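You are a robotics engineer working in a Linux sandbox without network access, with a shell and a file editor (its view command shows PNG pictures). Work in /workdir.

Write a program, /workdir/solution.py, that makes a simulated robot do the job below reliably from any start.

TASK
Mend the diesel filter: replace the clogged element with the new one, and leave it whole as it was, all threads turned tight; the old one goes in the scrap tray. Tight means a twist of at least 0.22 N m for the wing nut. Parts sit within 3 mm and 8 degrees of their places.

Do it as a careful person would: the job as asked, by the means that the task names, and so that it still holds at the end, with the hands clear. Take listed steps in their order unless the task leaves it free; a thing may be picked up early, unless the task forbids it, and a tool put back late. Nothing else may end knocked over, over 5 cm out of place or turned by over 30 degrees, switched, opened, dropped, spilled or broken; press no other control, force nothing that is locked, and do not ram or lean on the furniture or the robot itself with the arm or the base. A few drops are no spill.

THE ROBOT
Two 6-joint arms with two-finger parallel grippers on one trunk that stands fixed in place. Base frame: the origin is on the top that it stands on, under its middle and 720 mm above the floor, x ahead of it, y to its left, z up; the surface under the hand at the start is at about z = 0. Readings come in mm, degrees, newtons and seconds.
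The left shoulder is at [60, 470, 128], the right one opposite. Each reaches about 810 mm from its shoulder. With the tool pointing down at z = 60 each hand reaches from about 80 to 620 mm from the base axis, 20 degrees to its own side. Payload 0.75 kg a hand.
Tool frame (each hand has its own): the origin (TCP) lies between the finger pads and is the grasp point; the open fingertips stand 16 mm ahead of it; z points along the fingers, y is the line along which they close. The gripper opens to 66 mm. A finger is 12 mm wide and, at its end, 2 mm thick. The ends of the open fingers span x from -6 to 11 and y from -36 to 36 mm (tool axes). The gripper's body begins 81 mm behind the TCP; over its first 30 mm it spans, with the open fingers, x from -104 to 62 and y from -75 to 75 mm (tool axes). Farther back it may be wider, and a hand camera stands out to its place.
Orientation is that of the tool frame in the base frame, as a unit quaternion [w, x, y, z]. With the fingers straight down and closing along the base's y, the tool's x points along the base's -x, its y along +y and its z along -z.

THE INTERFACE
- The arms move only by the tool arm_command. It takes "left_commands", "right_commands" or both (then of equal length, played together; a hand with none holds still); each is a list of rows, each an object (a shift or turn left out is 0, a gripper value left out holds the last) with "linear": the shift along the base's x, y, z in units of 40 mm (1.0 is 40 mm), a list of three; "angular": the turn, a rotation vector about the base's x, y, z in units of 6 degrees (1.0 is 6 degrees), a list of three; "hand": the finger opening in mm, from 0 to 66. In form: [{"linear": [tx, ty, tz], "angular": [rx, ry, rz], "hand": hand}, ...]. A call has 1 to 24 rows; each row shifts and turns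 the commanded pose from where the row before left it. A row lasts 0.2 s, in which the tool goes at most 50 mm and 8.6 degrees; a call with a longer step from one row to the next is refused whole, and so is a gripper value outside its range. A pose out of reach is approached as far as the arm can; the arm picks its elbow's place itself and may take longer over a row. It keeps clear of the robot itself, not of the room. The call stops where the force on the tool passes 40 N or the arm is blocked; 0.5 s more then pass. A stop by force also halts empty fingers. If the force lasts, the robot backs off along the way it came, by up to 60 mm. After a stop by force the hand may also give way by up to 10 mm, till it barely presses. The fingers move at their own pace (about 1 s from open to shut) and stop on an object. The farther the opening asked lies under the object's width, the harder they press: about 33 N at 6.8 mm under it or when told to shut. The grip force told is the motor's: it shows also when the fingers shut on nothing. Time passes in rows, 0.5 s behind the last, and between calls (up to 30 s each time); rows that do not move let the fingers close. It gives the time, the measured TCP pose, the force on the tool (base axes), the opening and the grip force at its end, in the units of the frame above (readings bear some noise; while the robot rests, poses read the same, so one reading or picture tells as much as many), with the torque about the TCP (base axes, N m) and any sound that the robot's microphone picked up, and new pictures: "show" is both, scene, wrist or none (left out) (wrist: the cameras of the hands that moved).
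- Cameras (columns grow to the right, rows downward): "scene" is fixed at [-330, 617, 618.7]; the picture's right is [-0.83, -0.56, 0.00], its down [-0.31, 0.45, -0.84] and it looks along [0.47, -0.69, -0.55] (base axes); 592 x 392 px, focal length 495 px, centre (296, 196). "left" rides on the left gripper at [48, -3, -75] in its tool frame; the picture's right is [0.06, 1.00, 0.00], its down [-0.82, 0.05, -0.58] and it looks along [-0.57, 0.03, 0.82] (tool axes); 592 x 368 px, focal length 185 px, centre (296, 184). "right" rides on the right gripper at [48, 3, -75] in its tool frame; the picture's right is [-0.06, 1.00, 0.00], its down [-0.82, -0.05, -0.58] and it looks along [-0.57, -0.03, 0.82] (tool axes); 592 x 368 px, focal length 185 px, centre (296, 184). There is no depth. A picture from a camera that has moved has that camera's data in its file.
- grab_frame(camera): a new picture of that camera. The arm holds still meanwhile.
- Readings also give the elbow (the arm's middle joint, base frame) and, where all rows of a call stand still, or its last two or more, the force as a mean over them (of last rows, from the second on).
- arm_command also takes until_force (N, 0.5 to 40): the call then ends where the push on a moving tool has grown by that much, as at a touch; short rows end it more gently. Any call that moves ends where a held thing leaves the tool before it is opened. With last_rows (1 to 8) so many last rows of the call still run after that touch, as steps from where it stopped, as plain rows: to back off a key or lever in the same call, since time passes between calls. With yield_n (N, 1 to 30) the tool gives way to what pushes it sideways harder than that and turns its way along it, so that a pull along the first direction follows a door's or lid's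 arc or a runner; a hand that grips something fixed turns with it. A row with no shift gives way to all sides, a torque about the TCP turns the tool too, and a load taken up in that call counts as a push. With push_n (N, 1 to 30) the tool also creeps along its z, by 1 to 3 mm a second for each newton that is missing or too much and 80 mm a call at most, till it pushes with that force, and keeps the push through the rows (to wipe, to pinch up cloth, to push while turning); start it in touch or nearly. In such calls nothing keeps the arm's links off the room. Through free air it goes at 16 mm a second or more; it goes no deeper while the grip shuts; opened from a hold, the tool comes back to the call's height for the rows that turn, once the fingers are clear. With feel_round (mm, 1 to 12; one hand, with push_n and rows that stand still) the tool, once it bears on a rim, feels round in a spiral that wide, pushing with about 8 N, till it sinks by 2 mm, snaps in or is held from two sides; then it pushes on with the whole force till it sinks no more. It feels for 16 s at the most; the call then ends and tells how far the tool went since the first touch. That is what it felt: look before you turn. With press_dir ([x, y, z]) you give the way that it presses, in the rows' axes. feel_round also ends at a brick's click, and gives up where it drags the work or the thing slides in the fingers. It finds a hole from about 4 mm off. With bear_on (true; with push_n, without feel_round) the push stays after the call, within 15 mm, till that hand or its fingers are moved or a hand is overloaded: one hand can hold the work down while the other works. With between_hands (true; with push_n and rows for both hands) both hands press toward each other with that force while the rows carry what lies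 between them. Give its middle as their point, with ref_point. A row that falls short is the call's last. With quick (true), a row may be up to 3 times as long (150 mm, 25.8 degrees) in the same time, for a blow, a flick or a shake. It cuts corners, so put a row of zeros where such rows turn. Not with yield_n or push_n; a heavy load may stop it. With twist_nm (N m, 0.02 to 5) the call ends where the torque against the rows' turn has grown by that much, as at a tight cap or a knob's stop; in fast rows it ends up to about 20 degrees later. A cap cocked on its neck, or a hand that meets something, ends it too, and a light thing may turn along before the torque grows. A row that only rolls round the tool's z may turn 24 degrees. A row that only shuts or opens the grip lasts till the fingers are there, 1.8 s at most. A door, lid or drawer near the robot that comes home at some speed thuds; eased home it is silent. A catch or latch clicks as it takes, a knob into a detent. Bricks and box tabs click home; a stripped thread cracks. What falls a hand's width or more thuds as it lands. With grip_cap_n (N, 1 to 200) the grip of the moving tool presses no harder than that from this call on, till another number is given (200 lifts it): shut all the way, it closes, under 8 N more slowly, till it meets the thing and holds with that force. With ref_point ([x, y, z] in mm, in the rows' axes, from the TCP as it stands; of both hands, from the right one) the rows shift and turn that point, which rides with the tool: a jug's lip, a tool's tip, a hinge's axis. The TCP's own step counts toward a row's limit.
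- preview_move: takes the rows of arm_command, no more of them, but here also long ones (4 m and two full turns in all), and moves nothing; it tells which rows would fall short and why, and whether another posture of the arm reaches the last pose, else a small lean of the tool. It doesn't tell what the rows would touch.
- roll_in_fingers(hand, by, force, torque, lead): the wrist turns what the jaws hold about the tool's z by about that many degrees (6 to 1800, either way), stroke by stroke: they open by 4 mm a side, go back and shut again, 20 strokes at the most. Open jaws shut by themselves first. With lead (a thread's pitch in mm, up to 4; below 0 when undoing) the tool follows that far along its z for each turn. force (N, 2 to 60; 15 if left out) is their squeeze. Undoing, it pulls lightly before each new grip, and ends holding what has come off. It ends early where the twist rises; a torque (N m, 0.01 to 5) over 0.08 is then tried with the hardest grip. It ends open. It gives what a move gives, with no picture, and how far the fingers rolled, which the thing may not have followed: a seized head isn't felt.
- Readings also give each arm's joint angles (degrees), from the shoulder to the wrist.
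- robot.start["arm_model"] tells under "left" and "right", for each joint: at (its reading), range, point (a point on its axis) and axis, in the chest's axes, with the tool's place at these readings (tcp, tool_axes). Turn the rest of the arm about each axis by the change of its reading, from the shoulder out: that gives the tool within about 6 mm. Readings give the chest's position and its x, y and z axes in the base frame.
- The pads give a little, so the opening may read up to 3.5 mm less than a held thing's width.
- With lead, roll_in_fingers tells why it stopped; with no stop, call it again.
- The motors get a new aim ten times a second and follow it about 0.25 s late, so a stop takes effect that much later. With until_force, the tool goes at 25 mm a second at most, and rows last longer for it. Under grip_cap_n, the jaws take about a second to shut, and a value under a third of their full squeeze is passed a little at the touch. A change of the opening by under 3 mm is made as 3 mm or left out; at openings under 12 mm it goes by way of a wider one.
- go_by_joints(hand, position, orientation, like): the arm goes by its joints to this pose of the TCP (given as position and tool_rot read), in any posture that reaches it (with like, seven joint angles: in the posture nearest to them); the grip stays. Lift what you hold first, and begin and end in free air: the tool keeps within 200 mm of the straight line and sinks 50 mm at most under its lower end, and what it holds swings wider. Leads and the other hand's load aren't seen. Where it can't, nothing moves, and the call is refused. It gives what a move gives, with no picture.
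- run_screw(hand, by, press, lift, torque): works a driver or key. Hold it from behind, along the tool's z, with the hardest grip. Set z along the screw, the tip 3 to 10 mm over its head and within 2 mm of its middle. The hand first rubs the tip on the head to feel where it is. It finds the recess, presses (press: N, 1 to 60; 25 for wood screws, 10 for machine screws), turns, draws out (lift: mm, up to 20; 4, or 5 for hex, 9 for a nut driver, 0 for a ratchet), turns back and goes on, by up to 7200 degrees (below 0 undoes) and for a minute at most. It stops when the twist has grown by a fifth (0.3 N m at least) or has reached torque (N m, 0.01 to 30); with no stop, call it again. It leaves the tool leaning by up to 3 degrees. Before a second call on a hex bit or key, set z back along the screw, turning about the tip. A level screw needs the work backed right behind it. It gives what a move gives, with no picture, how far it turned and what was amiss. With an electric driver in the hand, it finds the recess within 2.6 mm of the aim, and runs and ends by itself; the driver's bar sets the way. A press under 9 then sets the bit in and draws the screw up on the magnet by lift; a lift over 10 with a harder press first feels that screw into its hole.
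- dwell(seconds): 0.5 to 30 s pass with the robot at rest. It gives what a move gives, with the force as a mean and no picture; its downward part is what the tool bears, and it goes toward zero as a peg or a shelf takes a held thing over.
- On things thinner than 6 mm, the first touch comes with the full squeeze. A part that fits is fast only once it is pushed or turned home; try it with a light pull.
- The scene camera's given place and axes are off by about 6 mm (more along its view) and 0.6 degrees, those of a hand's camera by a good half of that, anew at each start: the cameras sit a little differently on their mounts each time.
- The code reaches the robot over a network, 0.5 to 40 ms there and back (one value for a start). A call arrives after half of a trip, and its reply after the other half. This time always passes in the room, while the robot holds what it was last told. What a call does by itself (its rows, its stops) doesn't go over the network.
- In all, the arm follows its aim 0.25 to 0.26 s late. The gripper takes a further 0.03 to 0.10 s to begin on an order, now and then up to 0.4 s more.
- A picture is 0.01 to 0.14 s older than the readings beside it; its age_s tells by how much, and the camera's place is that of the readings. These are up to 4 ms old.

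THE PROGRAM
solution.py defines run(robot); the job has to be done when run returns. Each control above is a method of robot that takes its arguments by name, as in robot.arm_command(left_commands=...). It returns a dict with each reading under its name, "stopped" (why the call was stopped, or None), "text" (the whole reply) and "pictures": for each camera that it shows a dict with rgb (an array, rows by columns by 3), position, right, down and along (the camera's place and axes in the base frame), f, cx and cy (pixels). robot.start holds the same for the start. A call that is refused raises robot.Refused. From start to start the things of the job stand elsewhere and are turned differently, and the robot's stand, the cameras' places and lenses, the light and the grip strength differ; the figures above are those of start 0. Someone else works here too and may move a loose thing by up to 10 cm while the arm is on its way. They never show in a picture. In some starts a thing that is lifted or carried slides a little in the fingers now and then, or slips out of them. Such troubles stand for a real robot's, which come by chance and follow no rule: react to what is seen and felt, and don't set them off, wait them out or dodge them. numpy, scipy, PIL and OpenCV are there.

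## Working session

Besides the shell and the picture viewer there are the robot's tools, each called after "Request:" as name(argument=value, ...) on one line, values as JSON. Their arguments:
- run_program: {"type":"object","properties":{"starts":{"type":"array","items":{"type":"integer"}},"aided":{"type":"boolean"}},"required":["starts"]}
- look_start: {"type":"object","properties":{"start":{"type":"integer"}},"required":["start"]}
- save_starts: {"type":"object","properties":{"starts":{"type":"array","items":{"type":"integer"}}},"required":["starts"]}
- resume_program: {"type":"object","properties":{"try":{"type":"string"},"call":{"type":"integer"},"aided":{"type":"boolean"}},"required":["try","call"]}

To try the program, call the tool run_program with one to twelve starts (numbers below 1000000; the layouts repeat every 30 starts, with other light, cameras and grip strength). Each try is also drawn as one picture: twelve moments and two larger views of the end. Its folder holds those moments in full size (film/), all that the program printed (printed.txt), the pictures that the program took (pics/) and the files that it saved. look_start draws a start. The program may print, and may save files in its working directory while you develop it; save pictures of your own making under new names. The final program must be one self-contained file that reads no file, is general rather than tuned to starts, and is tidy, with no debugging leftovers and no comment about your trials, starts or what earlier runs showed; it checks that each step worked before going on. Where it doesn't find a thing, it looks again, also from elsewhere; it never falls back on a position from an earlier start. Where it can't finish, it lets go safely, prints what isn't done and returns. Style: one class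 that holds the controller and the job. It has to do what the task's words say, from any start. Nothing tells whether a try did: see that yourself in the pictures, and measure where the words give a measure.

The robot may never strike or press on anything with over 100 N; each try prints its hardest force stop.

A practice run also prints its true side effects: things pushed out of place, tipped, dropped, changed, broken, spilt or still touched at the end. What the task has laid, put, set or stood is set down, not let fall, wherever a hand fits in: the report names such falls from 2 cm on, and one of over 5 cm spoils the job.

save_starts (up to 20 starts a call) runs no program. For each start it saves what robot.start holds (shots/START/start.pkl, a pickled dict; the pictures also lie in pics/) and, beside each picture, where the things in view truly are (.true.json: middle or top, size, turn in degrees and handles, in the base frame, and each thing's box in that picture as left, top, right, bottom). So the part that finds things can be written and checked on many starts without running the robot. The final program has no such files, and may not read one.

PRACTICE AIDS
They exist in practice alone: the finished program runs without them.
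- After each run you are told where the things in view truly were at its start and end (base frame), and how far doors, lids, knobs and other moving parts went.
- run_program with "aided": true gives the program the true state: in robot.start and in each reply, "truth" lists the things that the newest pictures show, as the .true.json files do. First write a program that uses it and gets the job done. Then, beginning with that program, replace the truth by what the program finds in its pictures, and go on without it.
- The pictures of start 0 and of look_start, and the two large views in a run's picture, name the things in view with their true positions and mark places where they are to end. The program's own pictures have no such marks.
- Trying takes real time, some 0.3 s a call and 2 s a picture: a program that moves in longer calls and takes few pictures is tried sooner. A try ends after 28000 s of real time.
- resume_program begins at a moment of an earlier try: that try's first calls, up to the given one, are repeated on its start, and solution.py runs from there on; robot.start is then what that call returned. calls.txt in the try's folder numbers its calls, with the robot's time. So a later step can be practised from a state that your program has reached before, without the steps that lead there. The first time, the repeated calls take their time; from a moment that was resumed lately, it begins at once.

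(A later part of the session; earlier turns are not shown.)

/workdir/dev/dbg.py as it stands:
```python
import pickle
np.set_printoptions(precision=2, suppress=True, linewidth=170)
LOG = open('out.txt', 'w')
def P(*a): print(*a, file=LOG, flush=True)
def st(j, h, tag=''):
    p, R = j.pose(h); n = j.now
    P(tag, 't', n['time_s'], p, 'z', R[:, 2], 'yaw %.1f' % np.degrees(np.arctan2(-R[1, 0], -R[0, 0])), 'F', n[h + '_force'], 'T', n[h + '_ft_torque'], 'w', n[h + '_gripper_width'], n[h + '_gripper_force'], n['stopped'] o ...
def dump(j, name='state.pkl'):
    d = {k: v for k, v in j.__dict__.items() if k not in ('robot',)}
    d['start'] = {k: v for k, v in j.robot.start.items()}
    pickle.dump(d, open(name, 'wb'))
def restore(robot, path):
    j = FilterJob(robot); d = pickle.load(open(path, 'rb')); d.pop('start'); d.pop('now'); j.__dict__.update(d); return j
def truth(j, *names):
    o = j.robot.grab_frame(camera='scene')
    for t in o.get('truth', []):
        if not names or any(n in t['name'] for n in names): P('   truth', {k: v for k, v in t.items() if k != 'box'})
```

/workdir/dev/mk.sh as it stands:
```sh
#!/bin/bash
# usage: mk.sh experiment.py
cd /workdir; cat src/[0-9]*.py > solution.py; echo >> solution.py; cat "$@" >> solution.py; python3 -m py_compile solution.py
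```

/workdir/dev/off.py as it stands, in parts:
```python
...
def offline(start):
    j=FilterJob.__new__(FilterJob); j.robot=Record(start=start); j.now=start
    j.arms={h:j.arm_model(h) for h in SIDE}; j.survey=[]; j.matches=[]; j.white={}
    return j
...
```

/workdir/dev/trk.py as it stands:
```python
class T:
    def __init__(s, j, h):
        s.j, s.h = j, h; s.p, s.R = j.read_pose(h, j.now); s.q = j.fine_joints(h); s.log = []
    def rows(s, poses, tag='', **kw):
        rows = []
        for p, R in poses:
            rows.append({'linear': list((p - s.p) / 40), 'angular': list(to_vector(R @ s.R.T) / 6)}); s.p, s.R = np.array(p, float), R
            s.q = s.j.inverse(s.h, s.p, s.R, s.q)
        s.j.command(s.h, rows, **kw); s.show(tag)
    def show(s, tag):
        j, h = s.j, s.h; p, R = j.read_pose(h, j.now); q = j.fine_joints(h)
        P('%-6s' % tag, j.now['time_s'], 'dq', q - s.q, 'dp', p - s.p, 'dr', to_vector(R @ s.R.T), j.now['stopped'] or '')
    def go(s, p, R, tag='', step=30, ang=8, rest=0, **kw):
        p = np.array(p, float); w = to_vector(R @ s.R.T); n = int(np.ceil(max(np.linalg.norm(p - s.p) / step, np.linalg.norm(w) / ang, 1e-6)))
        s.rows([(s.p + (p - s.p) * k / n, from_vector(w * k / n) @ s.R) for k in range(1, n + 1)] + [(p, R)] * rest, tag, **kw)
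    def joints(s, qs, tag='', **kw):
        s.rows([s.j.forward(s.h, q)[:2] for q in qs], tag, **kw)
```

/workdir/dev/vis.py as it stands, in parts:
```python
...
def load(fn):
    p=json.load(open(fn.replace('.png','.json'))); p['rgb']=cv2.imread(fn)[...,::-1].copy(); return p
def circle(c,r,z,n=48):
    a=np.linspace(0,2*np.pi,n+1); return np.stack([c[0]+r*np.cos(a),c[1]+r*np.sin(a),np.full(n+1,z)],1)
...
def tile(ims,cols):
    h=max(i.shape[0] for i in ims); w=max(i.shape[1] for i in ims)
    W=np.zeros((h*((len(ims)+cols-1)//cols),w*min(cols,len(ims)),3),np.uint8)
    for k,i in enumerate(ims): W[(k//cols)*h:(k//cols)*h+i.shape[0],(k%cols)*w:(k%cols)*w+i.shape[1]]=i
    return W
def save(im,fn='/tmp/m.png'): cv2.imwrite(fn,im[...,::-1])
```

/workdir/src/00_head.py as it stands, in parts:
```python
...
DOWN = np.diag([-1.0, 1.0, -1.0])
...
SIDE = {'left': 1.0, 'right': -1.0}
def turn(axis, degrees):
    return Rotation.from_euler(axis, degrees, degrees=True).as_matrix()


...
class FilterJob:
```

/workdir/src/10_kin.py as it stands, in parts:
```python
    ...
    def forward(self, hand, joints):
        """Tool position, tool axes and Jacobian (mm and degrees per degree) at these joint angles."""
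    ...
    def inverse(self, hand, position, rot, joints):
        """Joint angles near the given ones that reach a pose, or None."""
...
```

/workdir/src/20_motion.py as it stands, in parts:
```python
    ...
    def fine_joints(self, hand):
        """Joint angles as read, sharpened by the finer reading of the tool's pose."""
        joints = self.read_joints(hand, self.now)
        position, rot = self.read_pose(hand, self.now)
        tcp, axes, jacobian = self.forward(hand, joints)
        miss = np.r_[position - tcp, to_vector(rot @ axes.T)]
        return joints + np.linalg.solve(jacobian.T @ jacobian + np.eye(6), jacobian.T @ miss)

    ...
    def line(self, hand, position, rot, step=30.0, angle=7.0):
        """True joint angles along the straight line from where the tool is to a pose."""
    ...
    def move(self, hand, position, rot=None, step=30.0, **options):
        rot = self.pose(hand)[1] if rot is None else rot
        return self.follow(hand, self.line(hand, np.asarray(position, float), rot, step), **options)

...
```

View /tmp/m.png

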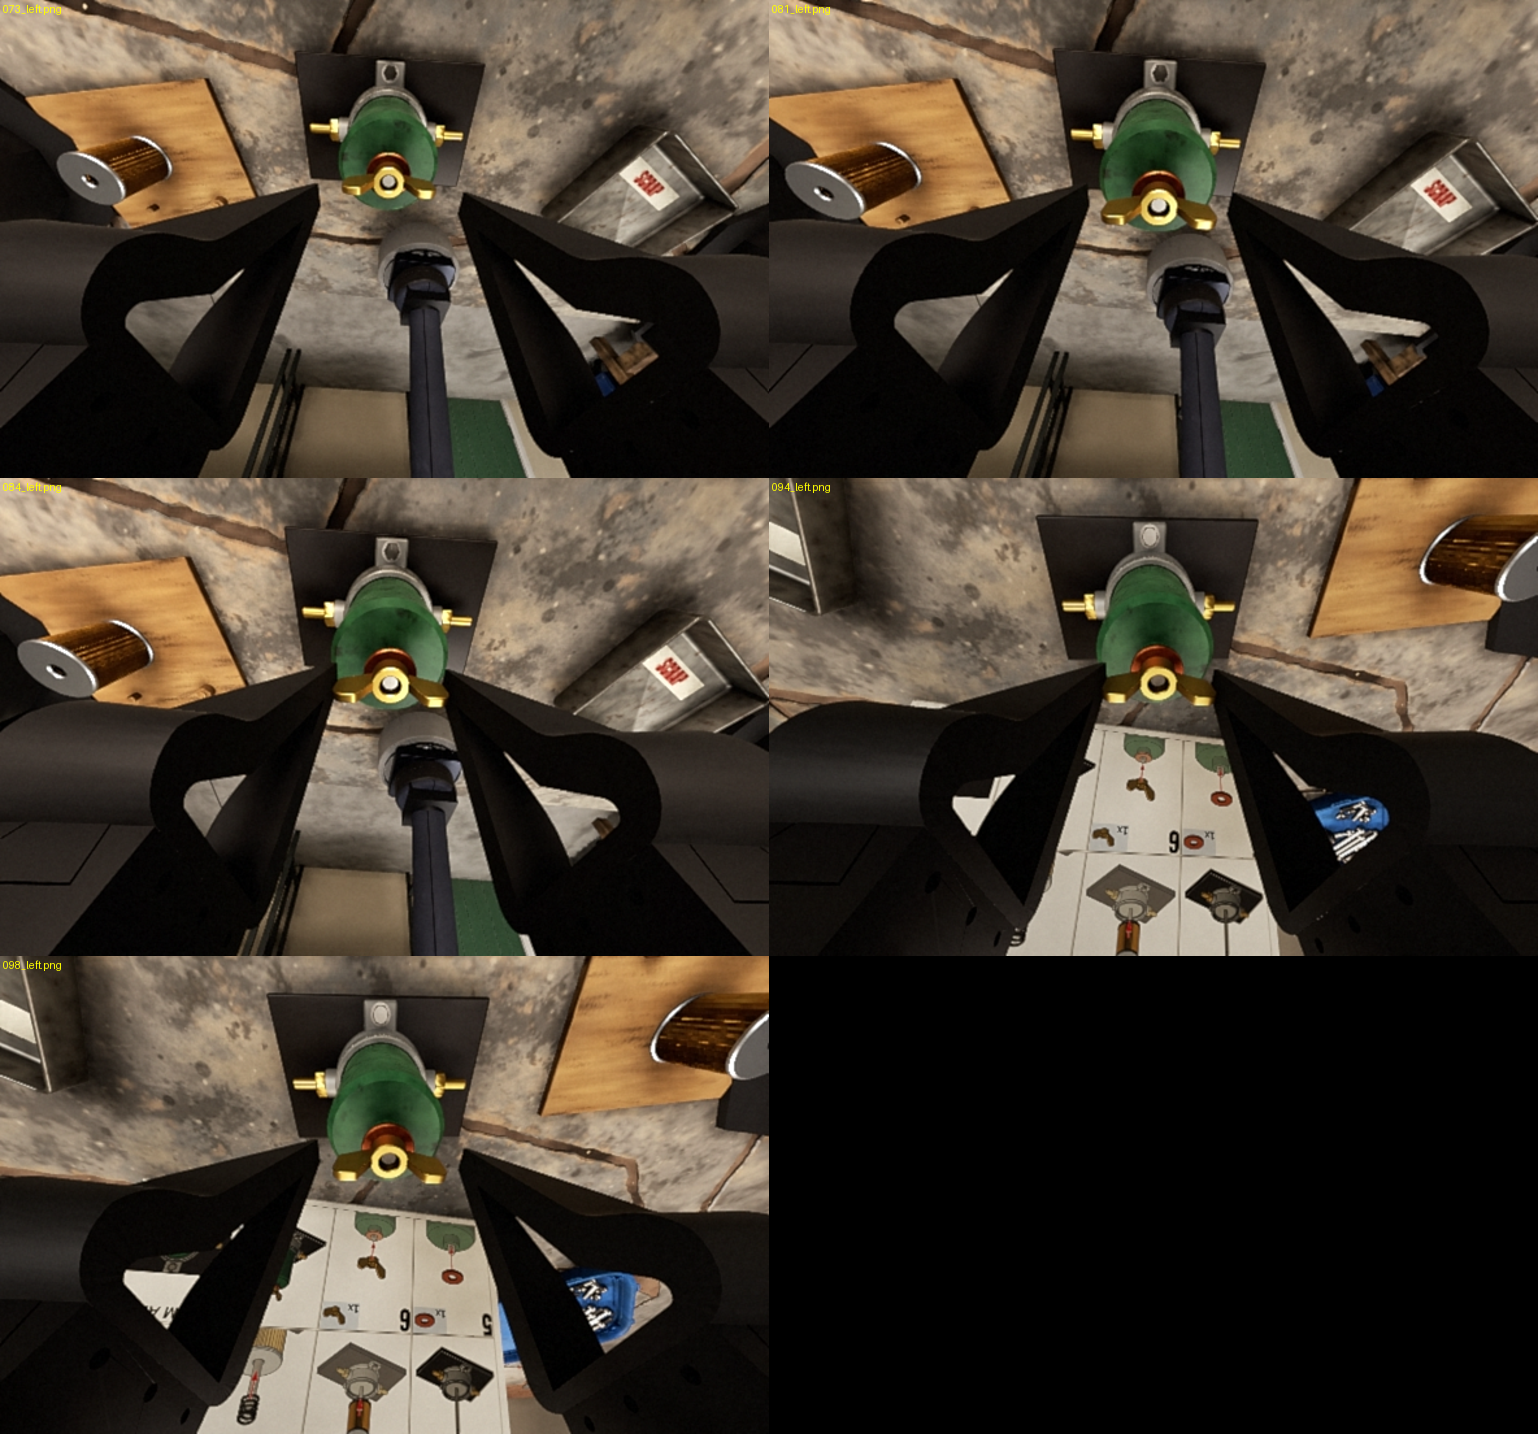

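```bash
cd /workdir && cat >> dev/off.py <<'EOF'
def scatter(x,y,c=None,size=(300,240),yr=None,title='',mark=None):
    x=np.asarray(x,float); y=np.asarray(y,float); im=np.full((size[1],size[0],3),255,np.uint8)
    xr=(x.min(),x.max()+1e-9); yr=yr or (y.min(),y.max()+1e-9)
    f=lambda a,b:(int(10+(a-xr[0])/(xr[1]-xr[0])*(size[0]-20)),int(size[1]-10-(b-yr[0])/(yr[1]-yr[0])*(size[1]-20)))
    cv2.line(im,f(xr[0],0),f(xr[1],0),(180,180,180))
    for i in range(len(x)): cv2.circle(im,f(x[i],y[i]),2,c[i] if c is not None else (0,0,0),-1 if mark is None or mark[i] else 1)
    cv2.putText(im,'%s x%.1f..%.1f y%.1f..%.1f'%(title,*xr,*yr),(3,10),0,0.35,(0,0,0)); cv2.rectangle(im,(0,0),(size[0]-1,size[1]-1),(0,0,0))
    return im
EOF
cat > /tmp/a.py <<'EOF'
exec(open('/workdir/dev/off.py').read())
ims=[]
for r,s in enumerate((0,6,10)):
    start,data=pickle.load(open(f'runs/015_start{s}/data.pkl','rb')); j=offline(start)
    for h in SIDE:
        D=[d for d in data if d['h']==h]
        qc=np.array([d['qc'] for d in D]); qa=np.array([d['qa'] for d in D]); qb=np.array([d['qb'] for d in D]); dd=np.array([d['d'] for d in D])
        Jz=np.array([j.forward(h,q)[2][2] for q in qc])
        out=[]
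        for k in range(6):
            A=np.c_[np.ones(len(D)),dd[:,k],(Jz[:,k]-Jz[:,k].mean())*(k in (1,2,4))]
            ca=np.linalg.lstsq(A,(qa-qc)[:,k],rcond=None)[0]; cb=np.linalg.lstsq(A,(qb-qc)[:,k],rcond=None)[0]
            out.append('%5.2f %5.2f %5.2f sd %.2f/%.2f b %5.2f'%(*ca,((qa-qc)[:,k]-A@ca).std(),((qb-qc)[:,k]-A@cb).std(),cb[1]))
            if h=='left': ims.append(scatter(np.arange(len(D)),(qb-qc)[:,k],[(255,0,0) if x>0 else (0,0,255) for x in dd[:,k]],size=(260,220),yr=(-1.5,1.5),mark=[d['n']==2 for d in D]))
        print(s,h); print('\n'.join(out))
save(tile(ims,6))
EOF
python3 /tmp/a.py
```

```text
0 left
 8.89  0.20  0.00 sd 6.84/6.84 b  0.23
 3.15  0.57 -0.81 sd 8.32/8.33 b  0.60
-10.58 -1.02 14.01 sd 12.32/12.32 b -0.99
-9.26  0.13  0.00 sd 7.69/7.69 b  0.15
 8.90  3.35 -9.43 sd 13.77/13.77 b  3.38
179.57 13.20  0.00 sd 66.18/66.19 b 13.23
0 right
 4.69  0.62  0.00 sd 7.22/7.23 b  0.64
-1.08 -0.68 -0.74 sd 2.92/2.92 b -0.64
-0.37 -0.74 -1.51 sd 2.15/2.16 b -0.69
 0.08 -0.29  0.00 sd 0.52/0.54 b -0.24
 2.50 -0.69  3.80 sd 3.46/3.45 b -0.65
-85.29 -1.40  0.00 sd 120.95/120.95 b -1.38
6 left
-0.09 -0.10  0.00 sd 0.22/0.22 b -0.09
 0.58 -0.55 -0.18 sd 0.28/0.28 b -0.51
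 0.43 -0.48  0.10 sd 0.26/0.25 b -0.41
 0.00 -0.17  0.00 sd 0.14/0.15 b -0.13
 0.12 -0.20 -0.11 sd 0.22/0.22 b -0.17
-0.07 -0.21  0.00 sd 0.23/0.23 b -0.17
6 right
 0.35 -0.11  0.00 sd 0.27/0.26 b -0.09
 0.85 -0.57 -0.19 sd 0.27/0.27 b -0.53
-0.05 -0.40  0.16 sd 0.28/0.28 b -0.34
-0.06 -0.17  0.00 sd 0.15/0.14 b -0.13
 0.41 -0.20 -0.14 sd 0.23/0.24 b -0.14
 0.39 -0.25  0.00 sd 0.30/0.30 b -0.21
10 left
-0.13 -0.09  0.00 sd 0.28/0.28 b -0.07
 0.78 -0.55 -0.06 sd 0.22/0.22 b -0.51
 0.52 -0.43 -0.23 sd 0.26/0.25 b -0.37
-0.02 -0.23  0.00 sd 0.14/0.15 b -0.18
-0.20 -0.31 -0.01 sd 0.21/0.23 b -0.26
-0.09 -0.18  0.00 sd 0.31/0.33 b -0.14
10 right
 4.30 -0.56  0.00 sd 7.73/7.74 b -0.54
-0.79 -0.22 -0.65 sd 2.78/2.78 b -0.19
-0.32 -0.45 -1.43 sd 2.17/2.19 b -0.40
 0.09 -0.18  0.00 sd 0.87/0.87 b -0.15
 2.45 -0.28  4.90 sd 3.45/3.45 b -0.23
-87.99 12.92  0.00 sd 121.06/121.05 b 12.95
```

```bash
cd /workdir && head -8 runs/015_start0/out.txt | cut -c1-250; grep -n "stop\|short" runs/015_start0/out.txt | head -5 | cut -c1-300; awk 'NR>=155 && NR<=160' runs/015_start10/out.txt | cut -c1-250; grep -n base runs/015_start10/out.txt | cut -c1-200 | tail -14
```

```text
base   7.4 dq [-0.27  0.14  0.88 -0.09  0.16  0.27] dp [ 0.3  3.4 -5.3] dr [1.09 0.37 0.54] 
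pt     8.9 dq [-0.27  1.16  0.77  0.09  0.25  0.26] dp [  0.89   0.74 -10.22] dr [1.94 0.93 0.58] 
rest   9.8 dq [-0.28  1.17  0.7   0.08  0.28  0.26] dp [ 0.99  0.64 -9.92] dr [1.94 0.93 0.58] 
pt     11.3 dq [ 0.16  0.32  0.56 -0.41  0.42  0.45] dp [-0.42  2.49 -4.63] dr [1.33 0.14 0.35] 
rest   12.2 dq [ 0.17  0.38  0.48 -0.4   0.41  0.45] dp [-0.32  2.09 -4.53] dr [1.33 0.14 0.35] 
pt     14.4 dq [ 0.22  1.02 -0.04 -0.18 -0.13  0.32] dp [ 0.75 -2.81 -4.97] dr [0.89 0.15 0.11] 
rest   15.3 dq [ 0.2   0.96  0.05 -0.15 -0.12  0.26] dp [ 0.55 -2.41 -5.07] dr [0.89 0.15 0.11] 
pt     16.8 dq [ 0.23  0.27 -0.09  0.05 -0.09 -0.46] dp [-0.71 -1.63 -0.91] dr [ 0.09  0.14 -0.71] 
       230.2 dq [ 0.27  0.33  0.49 -0.32 -0.15 -0.09] dp [-0.2  0.3 -4. ] dr [ 0.69  0.   -0.34] 
       231.5 dq [ 0.06  0.57  0.22 -0.11 -0.06  0.27] dp [ 1.1 -0.9 -3.6] dr [0.57 0.46 0.23] 
base   233.1 dq [-0.34  0.15  1.14 -0.06 -0.29 -0.19] dp [ 0.9 -2.8 -6.7] dr [-0.98  0.31 -0.19] 
pt     235.2 dq [-0.35  0.23  0.65  0.05  0.03  0.03] dp [ 0.86 -2.15 -4.51] dr [-0.8   0.38 -0.37] 
rest   236.1 dq [-0.33  0.26  0.6   0.06  0.05  0.04] dp [ 0.76 -1.95 -4.41] dr [-0.8   0.38 -0.37] 
pt     237.6 dq [-0.17  0.97  0.05  0.24  0.25 -0.23] dp [ 0.49  1.04 -5.28] dr [-1.07  0.73  0.08] 
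157:base   233.1 dq [-0.34  0.15  1.14 -0.06 -0.29 -0.19] dp [ 0.9 -2.8 -6.7] dr [-0.98  0.31 -0.19] 
168:base   249.0 dq [-0.07  0.4   0.62  0.03 -0.1   0.29] dp [ 0.  -0.7 -5.3] dr [-0.83  0.4  -0.36] 
179:base   265.8 dq [-0.31  0.23  0.81  0.23  0.34 -0.44] dp [ 0.6 -3.9 -6.4] dr [-1.3   0.52  0.15] 
190:base   281.0 dq [-0.18  0.    1.12  0.05 -0.23  0.27] dp [ 0.4 -3.2 -6.1] dr [-0.85  0.24 -0.45] 
201:base   296.9 dq [-0.05  0.15  1.26 -0.25  0.03  0.09] dp [ 0.  -4.2 -9. ] dr [-1.39  0.24 -0.12] 
212:base   310.4 dq [ 0.03  0.07  1.31  0.08 -0.49  0.2 ] dp [-1.2 -2.1 -8. ] dr [-0.81  0.44 -0.18] 
223:base   329.1 dq [ 0.08  1.91 -0.84 -0.26  0.37 -0.31] dp [ 1.7  4.6 -7.9] dr [-1.38  0.1   0.43] 
234:base   345.1 dq [-0.38  1.39 -0.52  0.15  0.83  0.19] dp [ 2.2  0.7 -6.1] dr [-1.59  0.61 -0.58] 
245:base   360.4 dq [-0.16  1.15 -0.6  -0.07  0.6  -0.24] dp [ 1.1  1.2 -1.2] dr [-1.12  0.11  0.12] 
256:base   377.2 dq [  -1.66    1.38    0.9     1.19   -0.57 -119.18] dp [ 1.8 -1.8 -9.7] dr [  0.62   2.4  117.29] 
267:base   389.9 dq [  11.9    -8.49    1.11    1.57    8.99 -268.7 ] dp [-63.1 -18.7  28.6] dr [ -2.38   0.8  -79.68] 
278:base   406.3 dq [  14.1    -7.35    0.56   -1.06    9.81 -265.97] dp [-61.7 -18.9  27.3] dr [ -2.43  -2.55 -79.71] 
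289:base   421.5 dq [  21.52   -1.03   -4.73   -1.87    8.1  -258.62] dp [-60.  -20.7  27.9] dr [  0.84  -3.26 -79.59] 
300:base   438.2 dq [  16.88   -0.89   -4.49    2.42    7.8  -295.58] dp [-60.4 -20.5  26.3] dr [ -3.57   0.07 -47.86] 
```

View /tmp/m.png

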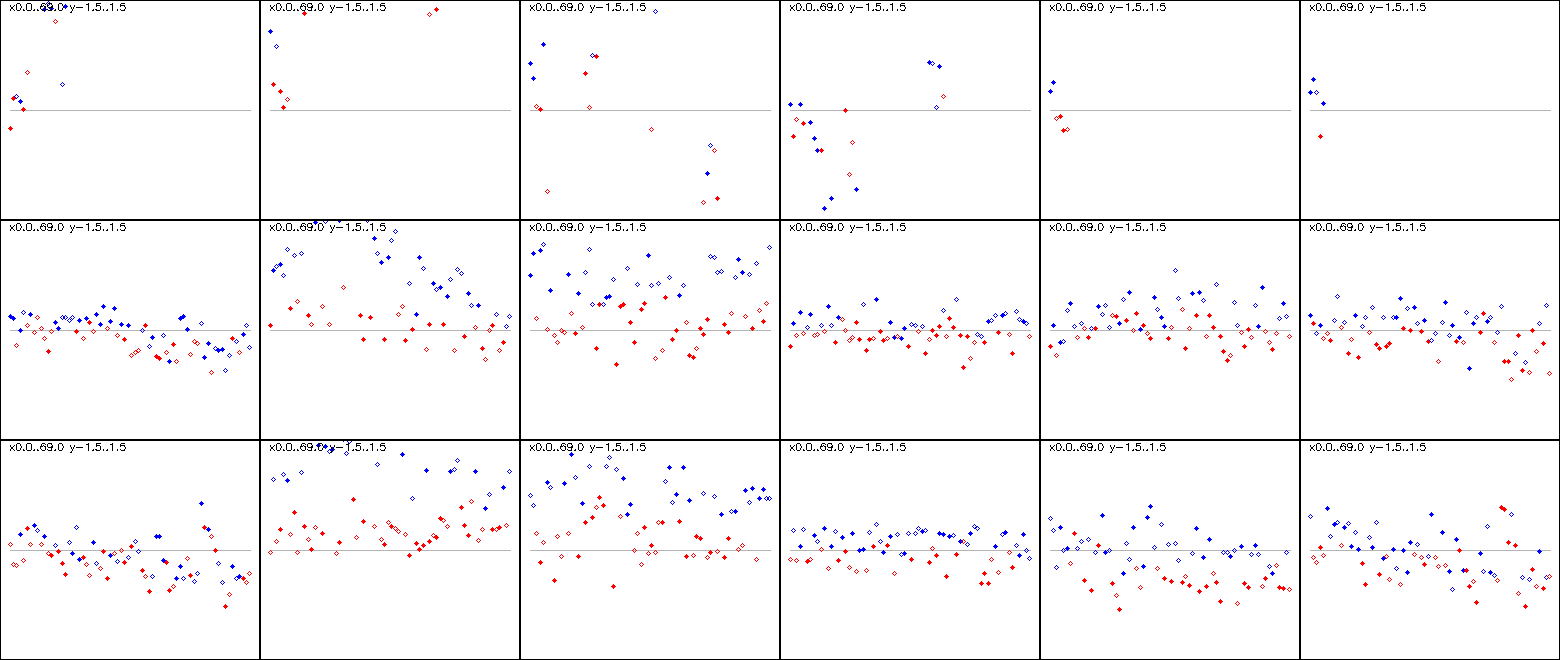

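```bash
cd /workdir && cat > dev/e9.py <<'EOF'
def run(robot):
    j = FilterJob(robot); h = 'left'
    j.move('right', [280, -300, 300])
    c = np.array([200, 150, 250.])
    j.now = robot.go_by_joints(hand=h, position=list(c), orientation=[0, 0, 1, 0])
    t = T(j, h); t.p = c; t.R = DOWN.copy(); t.q = j.inverse(h, t.p, t.R, t.q)
    for k in range(12):
        t.rows([(c + np.array([0.19, 0.19, 0.19]) * (i + 1), DOWN) for i in range(24)], 'a'); t.go(c + [15, 15, 15], DOWN, 'a'); t.go(c, DOWN, 'A', step=5, rest=2)
    for k in range(25):
        t.go(c + [60, 60, 60], DOWN, 'b'); t.go(c + [10, 10, 10], DOWN, 'b'); t.go(c, DOWN, 'B', step=2, rest=2)
    for k in range(20):
        t.go(c + [10, 10, 10], DOWN, 'c'); t.go(c, DOWN, 'C', step=2, rest=2)
    for k in range(20):
        t.rows([(c + np.array([10, 10, 10]) * a, DOWN) for a in (0.5, 1, 1, 0.8, 0.6, 0.4, 0.3, 0.2, 0.1, 0, 0, 0)], 'D')
EOF
dev/mk.sh dev/dbg.py dev/trk.py dev/e9.py
```

```text
(no output)
```

Request:
run_program(starts=[0], aided=true)

```text
start 0: the program ran to its end; ended at 358 s after 173 calls; force stops 0; side effects: none; picture: runs/016_start0/film.png
truly, at the start (base frame, mm): filter head middle [153.0, 61.0, 72.0], turned -85.0 degrees; new element middle [90.0, 302.0, 39.0], turned -43.0 degrees; filter cover middle [153.0, 61.0, 87.0], turned -85.0 degrees; copper washer middle [153.0, 61.0, 135.0], turned -85.0 degrees; wing nut middle [153.0, 61.0, 147.0], turned -85.0 degrees; leaflet middle [401.0, 20.0, 133.0], turned -95.0 degrees; scrap tray middle [108.0, -226.0, 18.0], turned -114.0 degrees; filter board middle [79.0, 291.0, 11.0], turned -77.0 degrees; thick short bolt middle [452.0, 469.0, 11.0], turned 67.0 degrees; thin short bolt middle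 [478.0, 505.0, 9.0], turned 105.0 degrees
truly, at the end (base frame, mm): filter head middle [153.0, 61.0, 72.0], turned -85.0 degrees; new element middle [90.0, 302.0, 39.0], turned -43.0 degrees; filter cover middle [153.0, 61.0, 87.0], turned -85.0 degrees; copper washer middle [153.0, 61.0, 135.0], turned -85.0 degrees; wing nut middle [153.0, 61.0, 147.0], turned -85.0 degrees; leaflet middle [401.0, 20.0, 133.0], turned -95.0 degrees; filter board middle [79.0, 291.0, 11.0], turned -77.0 degrees; scrap tray middle [108.0, -226.0, 18.0], turned -114.0 degrees
```

```bash
cd /workdir && grep "^[ABCD]" runs/016_start0/out.txt
```

```text
A      11.6 dq [-0.18  0.14 -0.1  -0.05  0.36 -0.27] dp [ 0.9  1.1 -0.3] dr [ 0.34  0.11 -0.11] 
A      19.7 dq [-0.21  0.21 -0.03 -0.04  0.42 -0.23] dp [ 0.9  1.4 -1.1] dr [0.57 0.23 0.  ] 
A      27.9 dq [-0.22  0.19  0.03 -0.07  0.28 -0.34] dp [ 1.2  1.2 -1.3] dr [ 0.57  0.11 -0.11] 
A      36.1 dq [-0.41  0.21 -0.17 -0.04  0.48 -0.54] dp [ 2.1  1.7 -0.4] dr [ 0.46  0.11 -0.11] 
A      44.3 dq [-0.32  0.13 -0.   -0.07  0.37 -0.34] dp [ 1.6  1.8 -0.8] dr [0.46 0.11 0.  ] 
A      52.4 dq [-0.43  0.23 -0.19 -0.03  0.37 -0.55] dp [ 2.4  1.3 -0.4] dr [ 0.34  0.11 -0.11] 
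A      60.6 dq [-0.46  0.1   0.07 -0.05  0.35 -0.5 ] dp [ 2.2  2.3 -1. ] dr [0.46 0.11 0.  ] 
A      68.7 dq [-0.58  0.05  0.12 -0.06  0.36 -0.62] dp [ 2.8  2.9 -0.9] dr [0.46 0.11 0.  ] 
A      76.9 dq [-0.56  0.09 -0.11 -0.04  0.45 -0.66] dp [2.8 2.4 0. ] dr [ 0.34  0.11 -0.11] 
A      85.1 dq [-0.69 -0.05  0.12 -0.02  0.48 -0.77] dp [ 3.   3.7 -0.3] dr [ 0.46  0.23 -0.11] 
A      93.2 dq [-0.7   0.05 -0.38 -0.04  0.75 -0.73] dp [3.5 3.  1.7] dr [0.34 0.11 0.  ] 
A      101.4 dq [-0.61 -0.06 -0.06 -0.06  0.56 -0.69] dp [2.8 3.3 0.7] dr [ 0.34  0.11 -0.11] 
B      106.6 dq [-0.69 -0.02 -0.19 -0.04  0.61 -0.72] dp [3.3 3.2 1.1] dr [0.34 0.11 0.  ] 
B      111.7 dq [-0.59  0.06 -0.36 -0.06  0.7  -0.62] dp [3.  2.6 1.5] dr [0.46 0.11 0.  ] 
B      116.9 dq [-0.65  0.04 -0.2  -0.04  0.66 -0.7 ] dp [3.1 3.1 0.8] dr [0.46 0.11 0.  ] 
B      122.1 dq [-0.72  0.15 -0.39 -0.04  0.75 -0.74] dp [3.7 2.8 1.1] dr [0.46 0.11 0.  ] 
B      127.2 dq [-0.85 -0.15 -0.03 -0.04  0.61 -0.9 ] dp [3.9 4.3 1.1] dr [0.46 0.11 0.  ] 
B      132.4 dq [-0.67 -0.15 -0.07 -0.03  0.6  -0.71] dp [2.9 3.7 1.3] dr [0.34 0.11 0.  ] 
B      137.6 dq [-0.81 -0.1  -0.23 -0.05  0.75 -0.83] dp [3.8 4.  1.8] dr [0.34 0.11 0.  ] 
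B      142.8 dq [-0.63  0.17 -0.27 -0.02  0.76 -0.64] dp [3.  2.9 0.4] dr [0.57 0.23 0.  ] 
B      147.9 dq [-0.78 -0.03 -0.14 -0.06  0.68 -0.82] dp [3.7 3.8 0.9] dr [0.46 0.11 0.  ] 
B      153.1 dq [-0.72 -0.01 -0.23 -0.05  0.66 -0.73] dp [3.5 3.3 1.3] dr [0.34 0.11 0.  ] 
B      158.3 dq [-0.71 -0.01 -0.2  -0.07  0.7  -0.73] dp [3.4 3.5 1.1] dr [0.46 0.11 0.  ] 
B      163.4 dq [-0.71 -0.   -0.2  -0.07  0.61 -0.73] dp [3.6 3.2 1.1] dr [0.46 0.11 0.  ] 
B      168.6 dq [-0.69 -0.17  0.06 -0.06  0.57 -0.72] dp [3.  4.1 0.7] dr [0.46 0.11 0.  ] 
B      173.8 dq [-0.67  0.06 -0.32 -0.05  0.69 -0.71] dp [3.4 2.9 1.3] dr [0.46 0.11 0.  ] 
B      178.9 dq [-0.63 -0.05 -0.23 -0.05  0.7  -0.75] dp [2.9 3.3 1.5] dr [ 0.46  0.11 -0.11] 
B      184.1 dq [-0.66 -0.05 -0.17 -0.05  0.7  -0.71] dp [3.  3.5 1.2] dr [0.46 0.11 0.  ] 
B      189.3 dq [-0.69 -0.05 -0.1  -0.06  0.65 -0.72] dp [3.2 3.7 0.8] dr [0.46 0.11 0.  ] 
B      194.4 dq [-0.58 -0.01 -0.17 -0.06  0.64 -0.62] dp [2.7 3.1 0.9] dr [0.46 0.11 0.  ] 
B      199.6 dq [-0.69 -0.07 -0.24 -0.04  0.72 -0.72] dp [3.2 3.5 1.7] dr [0.34 0.11 0.  ] 
B      204.8 dq [-0.61  0.04 -0.37 -0.04  0.81 -0.63] dp [2.9 3.  1.7] dr [0.46 0.11 0.  ] 
B      209.9 dq [-0.77 -0.01 -0.26 -0.05  0.7  -0.81] dp [3.8 3.5 1.4] dr [0.46 0.11 0.  ] 
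B      215.1 dq [-0.78 -0.08 -0.12 -0.03  0.57 -0.81] dp [3.7 3.6 1.1] dr [0.34 0.11 0.  ] 
B      220.3 dq [-0.66 -0.01 -0.28 -0.05  0.74 -0.71] dp [3.1 3.3 1.5] dr [0.46 0.11 0.  ] 
B      225.4 dq [-0.69 -0.11 -0.12 -0.06  0.67 -0.72] dp [3.1 3.8 1.3] dr [0.46 0.11 0.  ] 
B      230.6 dq [-0.66 -0.02 -0.09 -0.01  0.65 -0.66] dp [2.9 3.5 0.6] dr [0.46 0.23 0.  ] 
C      234.1 dq [-0.76  0.05 -0.38 -0.05  0.77 -0.81] dp [3.8 3.2 1.7] dr [0.46 0.11 0.  ] 
C      237.5 dq [-0.8   0.03 -0.13 -0.04  0.69 -0.83] dp [3.8 3.8 0.5] dr [0.57 0.23 0.  ] 
C      240.9 dq [-0.82  0.02 -0.22 -0.07  0.68 -0.83] dp [4.1 3.6 1. ] dr [0.46 0.11 0.  ] 
C      244.4 dq [-0.79  0.03 -0.08 -0.03  0.69 -0.82] dp [3.6 3.9 0.2] dr [0.57 0.23 0.  ] 
C      247.8 dq [-0.64  0.01 -0.12 -0.02  0.71 -0.65] dp [2.8 3.5 0.6] dr [0.57 0.23 0.  ] 
C      251.3 dq [-0.76  0.03 -0.11 -0.02  0.75 -0.81] dp [3.4 3.9 0.4] dr [0.57 0.23 0.  ] 
C      254.7 dq [-0.8   0.04 -0.36 -0.04  0.94 -0.82] dp [3.7 3.9 1.6] dr [0.57 0.23 0.  ] 
C      258.1 dq [-0.75 -0.01 -0.14 -0.03  0.73 -0.75] dp [3.4 3.8 0.8] dr [0.57 0.23 0.  ] 
C      261.6 dq [-0.92  0.01 -0.24 -0.04  0.87 -0.93] dp [4.3 4.4 1.2] dr [0.57 0.23 0.  ] 
C      265.0 dq [-0.9  -0.01 -0.2  -0.04  0.88 -0.92] dp [4.1 4.5 1.1] dr [0.57 0.23 0.  ] 
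C      268.5 dq [-0.84 -0.04 -0.24 -0.04  1.   -0.89] dp [3.6 4.7 1.5] dr [0.69 0.23 0.  ] 
C      271.9 dq [-0.95 -0.07 -0.15 -0.03  0.89 -0.95] dp [4.2 4.9 1.2] dr [0.57 0.23 0.  ] 
C      275.4 dq [-1.   -0.04 -0.28 -0.01  0.86 -1.02] dp [4.7 4.5 1.7] dr [0.46 0.23 0.  ] 
C      278.9 dq [-0.85 -0.04 -0.24 -0.02  0.87 -0.9 ] dp [3.8 4.3 1.5] dr [0.57 0.23 0.  ] 
C      282.3 dq [-1.   -0.05 -0.35 -0.01  0.97 -1.02] dp [4.6 4.7 2.1] dr [0.46 0.23 0.  ] 
C      285.7 dq [-0.98 -0.06 -0.36 -0.06  0.92 -1.01] dp [4.7 4.5 2.2] dr [0.46 0.11 0.  ] 
C      289.2 dq [-1.09 -0.05 -0.42 -0.01  1.03 -1.12] dp [5.1 4.9 2.5] dr [0.46 0.23 0.  ] 
C      292.6 dq [-1.21 -0.1  -0.21 -0.02  0.87 -1.23] dp [5.7 5.4 1.7] dr [0.46 0.23 0.  ] 
C      296.1 dq [-1.17 -0.08 -0.19 -0.03  0.95 -1.21] dp [5.4 5.6 1.5] dr [0.57 0.23 0.  ] 
C      299.5 dq [-1.06 -0.11 -0.42 -0.06  1.06 -1.06] dp [5.  5.1 2.9] dr [0.46 0.11 0.  ] 
D      302.4 dq [-1.2  -0.09 -0.21 -0.04  0.97 -1.23] dp [5.6 5.7 1.7] dr [0.57 0.23 0.  ] 
D      305.4 dq [-1.14 -0.08 -0.27 -0.03  0.96 -1.14] dp [5.3 5.3 1.9] dr [0.57 0.23 0.  ] 
D      308.3 dq [-1.11 -0.1  -0.41 -0.02  1.06 -1.13] dp [5.1 5.2 2.7] dr [0.46 0.23 0.  ] 
D      311.2 dq [-1.06 -0.06 -0.5  -0.06  1.06 -1.05] dp [5.1 4.8 3. ] dr [0.46 0.11 0.  ] 
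D      314.1 dq [-1.09 -0.06 -0.27 -0.01  0.88 -1.12] dp [5.1 4.9 1.8] dr [0.46 0.23 0.  ] 
D      317.1 dq [-1.18 -0.07 -0.4  -0.06  0.97 -1.22] dp [5.8 5.1 2.5] dr [0.46 0.11 0.  ] 
D      320.0 dq [-1.17 -0.02 -0.55 -0.05  1.07 -1.21] dp [5.8 4.9 3. ] dr [0.46 0.11 0.  ] 
D      322.9 dq [-1.23 -0.03 -0.35 -0.03  0.95 -1.24] dp [6.  5.2 2. ] dr [0.46 0.23 0.  ] 
D      325.8 dq [-1.17 -0.04 -0.27 -0.05  1.07 -1.21] dp [5.4 5.7 1.7] dr [0.69 0.23 0.  ] 
D      328.8 dq [-1.12 -0.02 -0.36 -0.04  0.96 -1.13] dp [5.4 4.9 2. ] dr [0.57 0.23 0.  ] 
D      331.7 dq [-1.01 -0.08 -0.31 -0.02  0.95 -1.03] dp [4.6 4.8 2.1] dr [0.46 0.23 0.  ] 
D      334.6 dq [-1.16 -0.06 -0.21 -0.04  0.89 -1.16] dp [5.5 5.3 1.5] dr [0.57 0.23 0.  ] 
D      337.5 dq [-1.14 -0.06 -0.28 -0.05  1.03 -1.14] dp [5.3 5.5 1.8] dr [0.57 0.23 0.  ] 
D      340.5 dq [-1.11 -0.06 -0.3  -0.04  0.98 -1.13] dp [5.2 5.2 1.9] dr [0.57 0.23 0.  ] 
D      343.4 dq [-0.99 -0.11 -0.22 -0.03  0.98 -1.02] dp [4.4 5.2 1.8] dr [0.57 0.23 0.  ] 
D      346.3 dq [-1.07 -0.03 -0.31 -0.02  0.96 -1.11] dp [5.  4.9 1.8] dr [0.57 0.23 0.  ] 
D      349.2 dq [-1.09 -0.06 -0.31 -0.03  0.98 -1.12] dp [5.1 5.1 2. ] dr [0.57 0.23 0.  ] 
D      352.2 dq [-1.15 -0.07 -0.49 -0.01  1.09 -1.15] dp [5.4 5.1 3. ] dr [0.46 0.23 0.  ] 
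D      355.1 dq [-1.14 -0.08 -0.32 -0.03  1.01 -1.14] dp [5.3 5.3 2.2] dr [0.57 0.23 0.  ] 
D      358.0 dq [-1.09 -0.07 -0.32 -0.03  1.05 -1.12] dp [5.  5.3 2.1] dr [0.57 0.23 0.  ] 
```

```bash
cd /workdir && sed -i "s/        for p, R in poses:/        for p, R in poses:\n            p = s.p + np.round(p - s.p, 1)/" dev/trk.py && cat > dev/e9.py <<'EOF'
def run(robot):
    j = FilterJob(robot); rng = np.random.default_rng(int(abs(robot.start['left_position'][1]) * 10)); data = []
    R = lambda yaw: turn('z', yaw) @ DOWN
    ts = {}
    for h, s in SIDE.items():
        c = np.array([240, s * 300, 300.])
        j.now = robot.go_by_joints(hand=h, position=list(c), orientation=[0, 0, 1, 0])
        t = ts[h] = T(j, h); t.p = c; t.R = DOWN.copy(); t.q = j.inverse(h, t.p, t.R, t.q)
    for h, s in SIDE.items():
        t = ts[h]
        for base in ([180, 200, 260], [170, 40, 215], [200, -20, 205], [160, 120, 230], [100, 260, 170], [170, 250, 130], [50, 280, 140]):
            for rep in range(2):
                t.go([base[0], s * base[1], base[2]], turn('x', -s * rng.uniform(0, 14) * (base[1] < 100) - s * 6 * (base[1] < 0)) @ R(s * rng.uniform(-140, 30)), 'base')
                q0 = t.q.copy()
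                for k in range(5):
                    d = rng.choice([-1, 1], 6); q1 = q0 + d * rng.uniform(0.8, 1.3, 6) * [0.6, 0.9, 0.9, 0.9, 0.9, 1.5]
                    q2 = q0 - d * rng.uniform(0.8, 1.3, 6) * [0.6, 0.9, 0.9, 0.9, 0.9, 1.5]
                    n = rng.choice([2, 8])
                    t.joints([(t.q + q2) / 2, q2, q2] + [q2 + (q1 - q2) * (i + 1) / n for i in range(n)], 'pt')
                    qa = j.fine_joints(h)
                    t.rows([(t.p, t.R)] * 2, 'rest')
                    data.append(dict(h=h, qc=t.q.copy(), qa=qa, qb=j.fine_joints(h), d=d, n=n, F=j.now[h + '_force'], T=j.now[h + '_ft_torque']))
        t.go([170, s * 250, 250], DOWN); t.go([240, s * 300, 300.], DOWN)
    pickle.dump((robot.start, data), open('data.pkl', 'wb'))
EOF
dev/mk.sh dev/dbg.py dev/trk.py dev/e9.py
```

```text
(no output)
```

Request:
run_program(starts=[0,6,10], aided=true)

```text
start 0: the program ran to its end; ended at 499 s after 314 calls; force stops 0; side effects: none; picture: runs/017_start0/film.png
truly, at the start (base frame, mm): filter head middle [153.0, 61.0, 72.0], turned -85.0 degrees; new element middle [90.0, 302.0, 39.0], turned -43.0 degrees; filter cover middle [153.0, 61.0, 87.0], turned -85.0 degrees; copper washer middle [153.0, 61.0, 135.0], turned -85.0 degrees; wing nut middle [153.0, 61.0, 147.0], turned -85.0 degrees; leaflet middle [401.0, 20.0, 133.0], turned -95.0 degrees; scrap tray middle [108.0, -226.0, 18.0], turned -114.0 degrees; filter board middle [79.0, 291.0, 11.0], turned -77.0 degrees; thick short bolt middle [452.0, 469.0, 11.0], turned 67.0 degrees; thin short bolt middle [478.0, 505.0, 9.0], turned 105.0 degrees
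truly, at the end (base frame, mm): filter head middle [153.0, 61.0, 72.0], turned -85.0 degrees; new element middle [90.0, 302.0, 39.0], turned -43.0 degrees; filter cover middle [153.0, 61.0, 87.0], turned -85.0 degrees; copper washer middle [153.0, 61.0, 135.0], turned -85.0 degrees; wing nut middle [153.0, 61.0, 147.0], turned -85.0 degrees; scrap tray middle [108.0, -226.0, 18.0], turned -114.0 degrees; filter board middle [79.0, 291.0, 11.0], turned -77.0 degrees; leaflet middle [401.0, 20.0, 133.0], turned -95.0 degrees

start 6: the program ran to its end; ended at 493 s after 314 calls; force stops 0; side effects: none; picture: runs/017_start6/film.png
truly, at the start (base frame, mm): filter head middle [152.0, -21.0, 72.0], turned 115.0 degrees; new element middle [142.0, -188.0, 39.0], turned 42.0 degrees; filter cover middle [152.0, -21.0, 87.0], turned 115.0 degrees; wing nut middle [152.0, -21.0, 147.0], turned 115.0 degrees; scrap top [163.0, 220.0, 4.0], turned 127.0 degrees; scrap tray middle [163.0, 220.0, 18.0], turned 127.0 degrees; filter board middle [152.0, -241.0, 11.0], turned 71.0 degrees
truly, at the end (base frame, mm): filter head middle [152.0, -21.0, 72.0], turned 115.0 degrees; new element middle [142.0, -188.0, 39.0], turned 42.0 degrees; filter cover middle [152.0, -21.0, 87.0], turned 115.0 degrees; scrap top [163.0, 220.0, 4.0], turned 127.0 degrees; scrap tray middle [163.0, 220.0, 18.0], turned 127.0 degrees; filter board middle [152.0, -241.0, 11.0], turned 71.0 degrees

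start 10: the program ran to its end; ended at 499 s after 314 calls; force stops 0; side effects: none; picture: runs/017_start10/film.png
truly, at the start (base frame, mm): filter head middle [231.0, -34.0, 72.0], turned -106.0 degrees; new element middle [76.0, 189.0, 39.0], turned 159.0 degrees; filter cover middle [231.0, -34.0, 87.0], turned -106.0 degrees; copper washer middle [231.0, -34.0, 135.0], turned -106.0 degrees; wing nut middle [231.0, -34.0, 147.0], turned -106.0 degrees; scrap top [53.0, -192.0, 4.0], turned -81.0 degrees; leaflet middle [471.0, -47.0, 133.0], turned -94.0 degrees; filter board middle [112.0, 179.0, 11.0], turned -91.0 degrees; scrap tray middle [53.0, -192.0, 18.0], turned -81.0 degrees
truly, at the end (base frame, mm): filter head middle [231.0, -34.0, 72.0], turned -106.0 degrees; new element middle [76.0, 189.0, 39.0], turned 159.0 degrees; filter cover middle [231.0, -34.0, 87.0], turned -106.0 degrees; copper washer middle [231.0, -34.0, 135.0], turned -106.0 degrees; wing nut middle [231.0, -34.0, 147.0], turned -106.0 degrees; scrap top [53.0, -192.0, 4.0], turned -81.0 degrees; filter board middle [112.0, 179.0, 11.0], turned -91.0 degrees; scrap tray middle [53.0, -192.0, 18.0], turned -81.0 degrees; thick short bolt middle [502.0, 419.0, 11.0], turned 67.0 degrees; leaflet middle [471.0, -47.0, 133.0], turned -94.0 degrees; thin short bolt middle [528.0, 455.0, 9.0], turned 105.0 degrees
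```

```bash
cd /workdir && sed -i 's/015_start/017_start/' /tmp/a.py && python3 /tmp/a.py
```

```text
0 left
-0.02 -0.17  0.00 sd 0.14/0.13 b -0.15
 0.54 -0.52 -0.15 sd 0.27/0.26 b -0.48
 0.50 -0.36 -0.08 sd 0.17/0.17 b -0.31
 0.01 -0.18  0.00 sd 0.15/0.14 b -0.16
-0.03 -0.24 -0.01 sd 0.18/0.18 b -0.21
 0.05 -0.17  0.00 sd 0.22/0.20 b -0.13
0 right
 0.05 -0.17  0.00 sd 0.14/0.15 b -0.14
 0.70 -0.50 -0.14 sd 0.23/0.23 b -0.44
 0.40 -0.48 -0.00 sd 0.20/0.19 b -0.41
-0.09 -0.16  0.00 sd 0.13/0.13 b -0.13
 0.11 -0.30 -0.10 sd 0.21/0.19 b -0.23
 0.04 -0.25  0.00 sd 0.19/0.18 b -0.22
6 left
 0.03 -0.12  0.00 sd 0.16/0.15 b -0.09
 0.65 -0.51 -0.14 sd 0.24/0.24 b -0.48
 0.45 -0.43 -0.07 sd 0.23/0.22 b -0.38
-0.05 -0.14  0.00 sd 0.12/0.12 b -0.10
-0.01 -0.19 -0.20 sd 0.20/0.21 b -0.16
-0.04 -0.19  0.00 sd 0.21/0.20 b -0.15
6 right
-0.04 -0.09  0.00 sd 0.18/0.18 b -0.07
 0.58 -0.53 -0.16 sd 0.20/0.21 b -0.50
 0.51 -0.39  0.00 sd 0.20/0.22 b -0.32
 0.10 -0.18  0.00 sd 0.13/0.13 b -0.15
-0.04 -0.21 -0.11 sd 0.20/0.20 b -0.18
-0.13 -0.27  0.00 sd 0.24/0.25 b -0.23
10 left
 0.04 -0.15  0.00 sd 0.18/0.18 b -0.12
 0.70 -0.53 -0.15 sd 0.21/0.21 b -0.49
 0.41 -0.44  0.11 sd 0.23/0.24 b -0.37
-0.06 -0.19  0.00 sd 0.14/0.14 b -0.14
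 0.07 -0.27 -0.16 sd 0.18/0.18 b -0.23
 0.18 -0.14  0.00 sd 0.26/0.27 b -0.12
10 right
 0.02 -0.14  0.00 sd 0.19/0.18 b -0.12
 0.54 -0.49 -0.14 sd 0.24/0.24 b -0.45
 0.48 -0.37  0.11 sd 0.19/0.20 b -0.33
-0.01 -0.20  0.00 sd 0.14/0.14 b -0.16
-0.00 -0.24 -0.13 sd 0.20/0.21 b -0.20
-0.04 -0.20  0.00 sd 0.23/0.23 b -0.18
```

```bash
cd /workdir && cat > /tmp/b.py <<'EOF'
exec(open('/workdir/dev/off.py').read())
X=[];Y=[];Dd=[];JJ=[];N=[];Q=[]
for s in (0,6,10):
    start,data=pickle.load(open(f'runs/017_start{s}/data.pkl','rb')); j=offline(start)
    for d in data:
        J=j.forward(d['h'],d['qc'])[2]; JJ.append(J); Y.append(d['qa']-d['qc']); Dd.append(d['d']); N.append(d['n']); Q.append(d['qc'])
JJ,Y,Dd,N,Q=map(np.array,(JJ,Y,Dd,N,Q)); res=np.zeros_like(Y)
for k in range(6):
    A=np.c_[np.ones(len(Y)),Dd[:,k],Dd[:,k]*(N==2),JJ[:,2,k]*(k in(1,2,4)),Dd[:,k]*(JJ[:,2,k]-JJ[:,2,k].mean())*(k in (1,2))]
    c=np.linalg.lstsq(A,Y[:,k],rcond=None)[0]; res[:,k]=Y[:,k]-A@c; print(k,np.round(c,3).tolist(),res[:,k].std(), JJ[:,2,k].mean())
C=np.einsum('nij,nj->ni',JJ,res)
for n in (2,8): print(n,C[N==n].std(0))
print(np.corrcoef(res.T))
EOF
python3 /tmp/b.py
```

```text
0 [0.014, -0.139, 0.001, 0.0, 0.0] 0.1722466315520603 0.0
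1 [-0.224, -0.515, 0.005, -0.15, 0.091] 0.1647196801208492 -5.641928380302593
2 [0.589, -0.39, -0.05, 0.024, -0.029] 0.21171232683702354 -5.320621755519829
3 [-0.016, -0.169, -0.004, 0.0, 0.0] 0.14770174749540493 0.05648681655045671
4 [0.0, -0.217, -0.057, -0.12, 0.0] 0.20480108445456796 -0.17149746893084158
5 [0.014, -0.166, -0.069, 0.0, 0.0] 0.24440823159220942 -6.65184433825407e-05
2 [0.77 0.73 0.84 0.16 0.14 0.17]
8 [0.62 0.57 0.66 0.17 0.15 0.16]
[[ 1.    0.09 -0.1  -0.59  0.07  0.7 ]
 [ 0.09  1.   -0.69 -0.09  0.38  0.07]
 [-0.1  -0.69  1.    0.05 -0.75 -0.06]
 [-0.59 -0.09  0.05  1.   -0.06 -0.53]
 [ 0.07  0.38 -0.75 -0.06  1.    0.09]
 [ 0.7   0.07 -0.06 -0.53  0.09  1.  ]]
```

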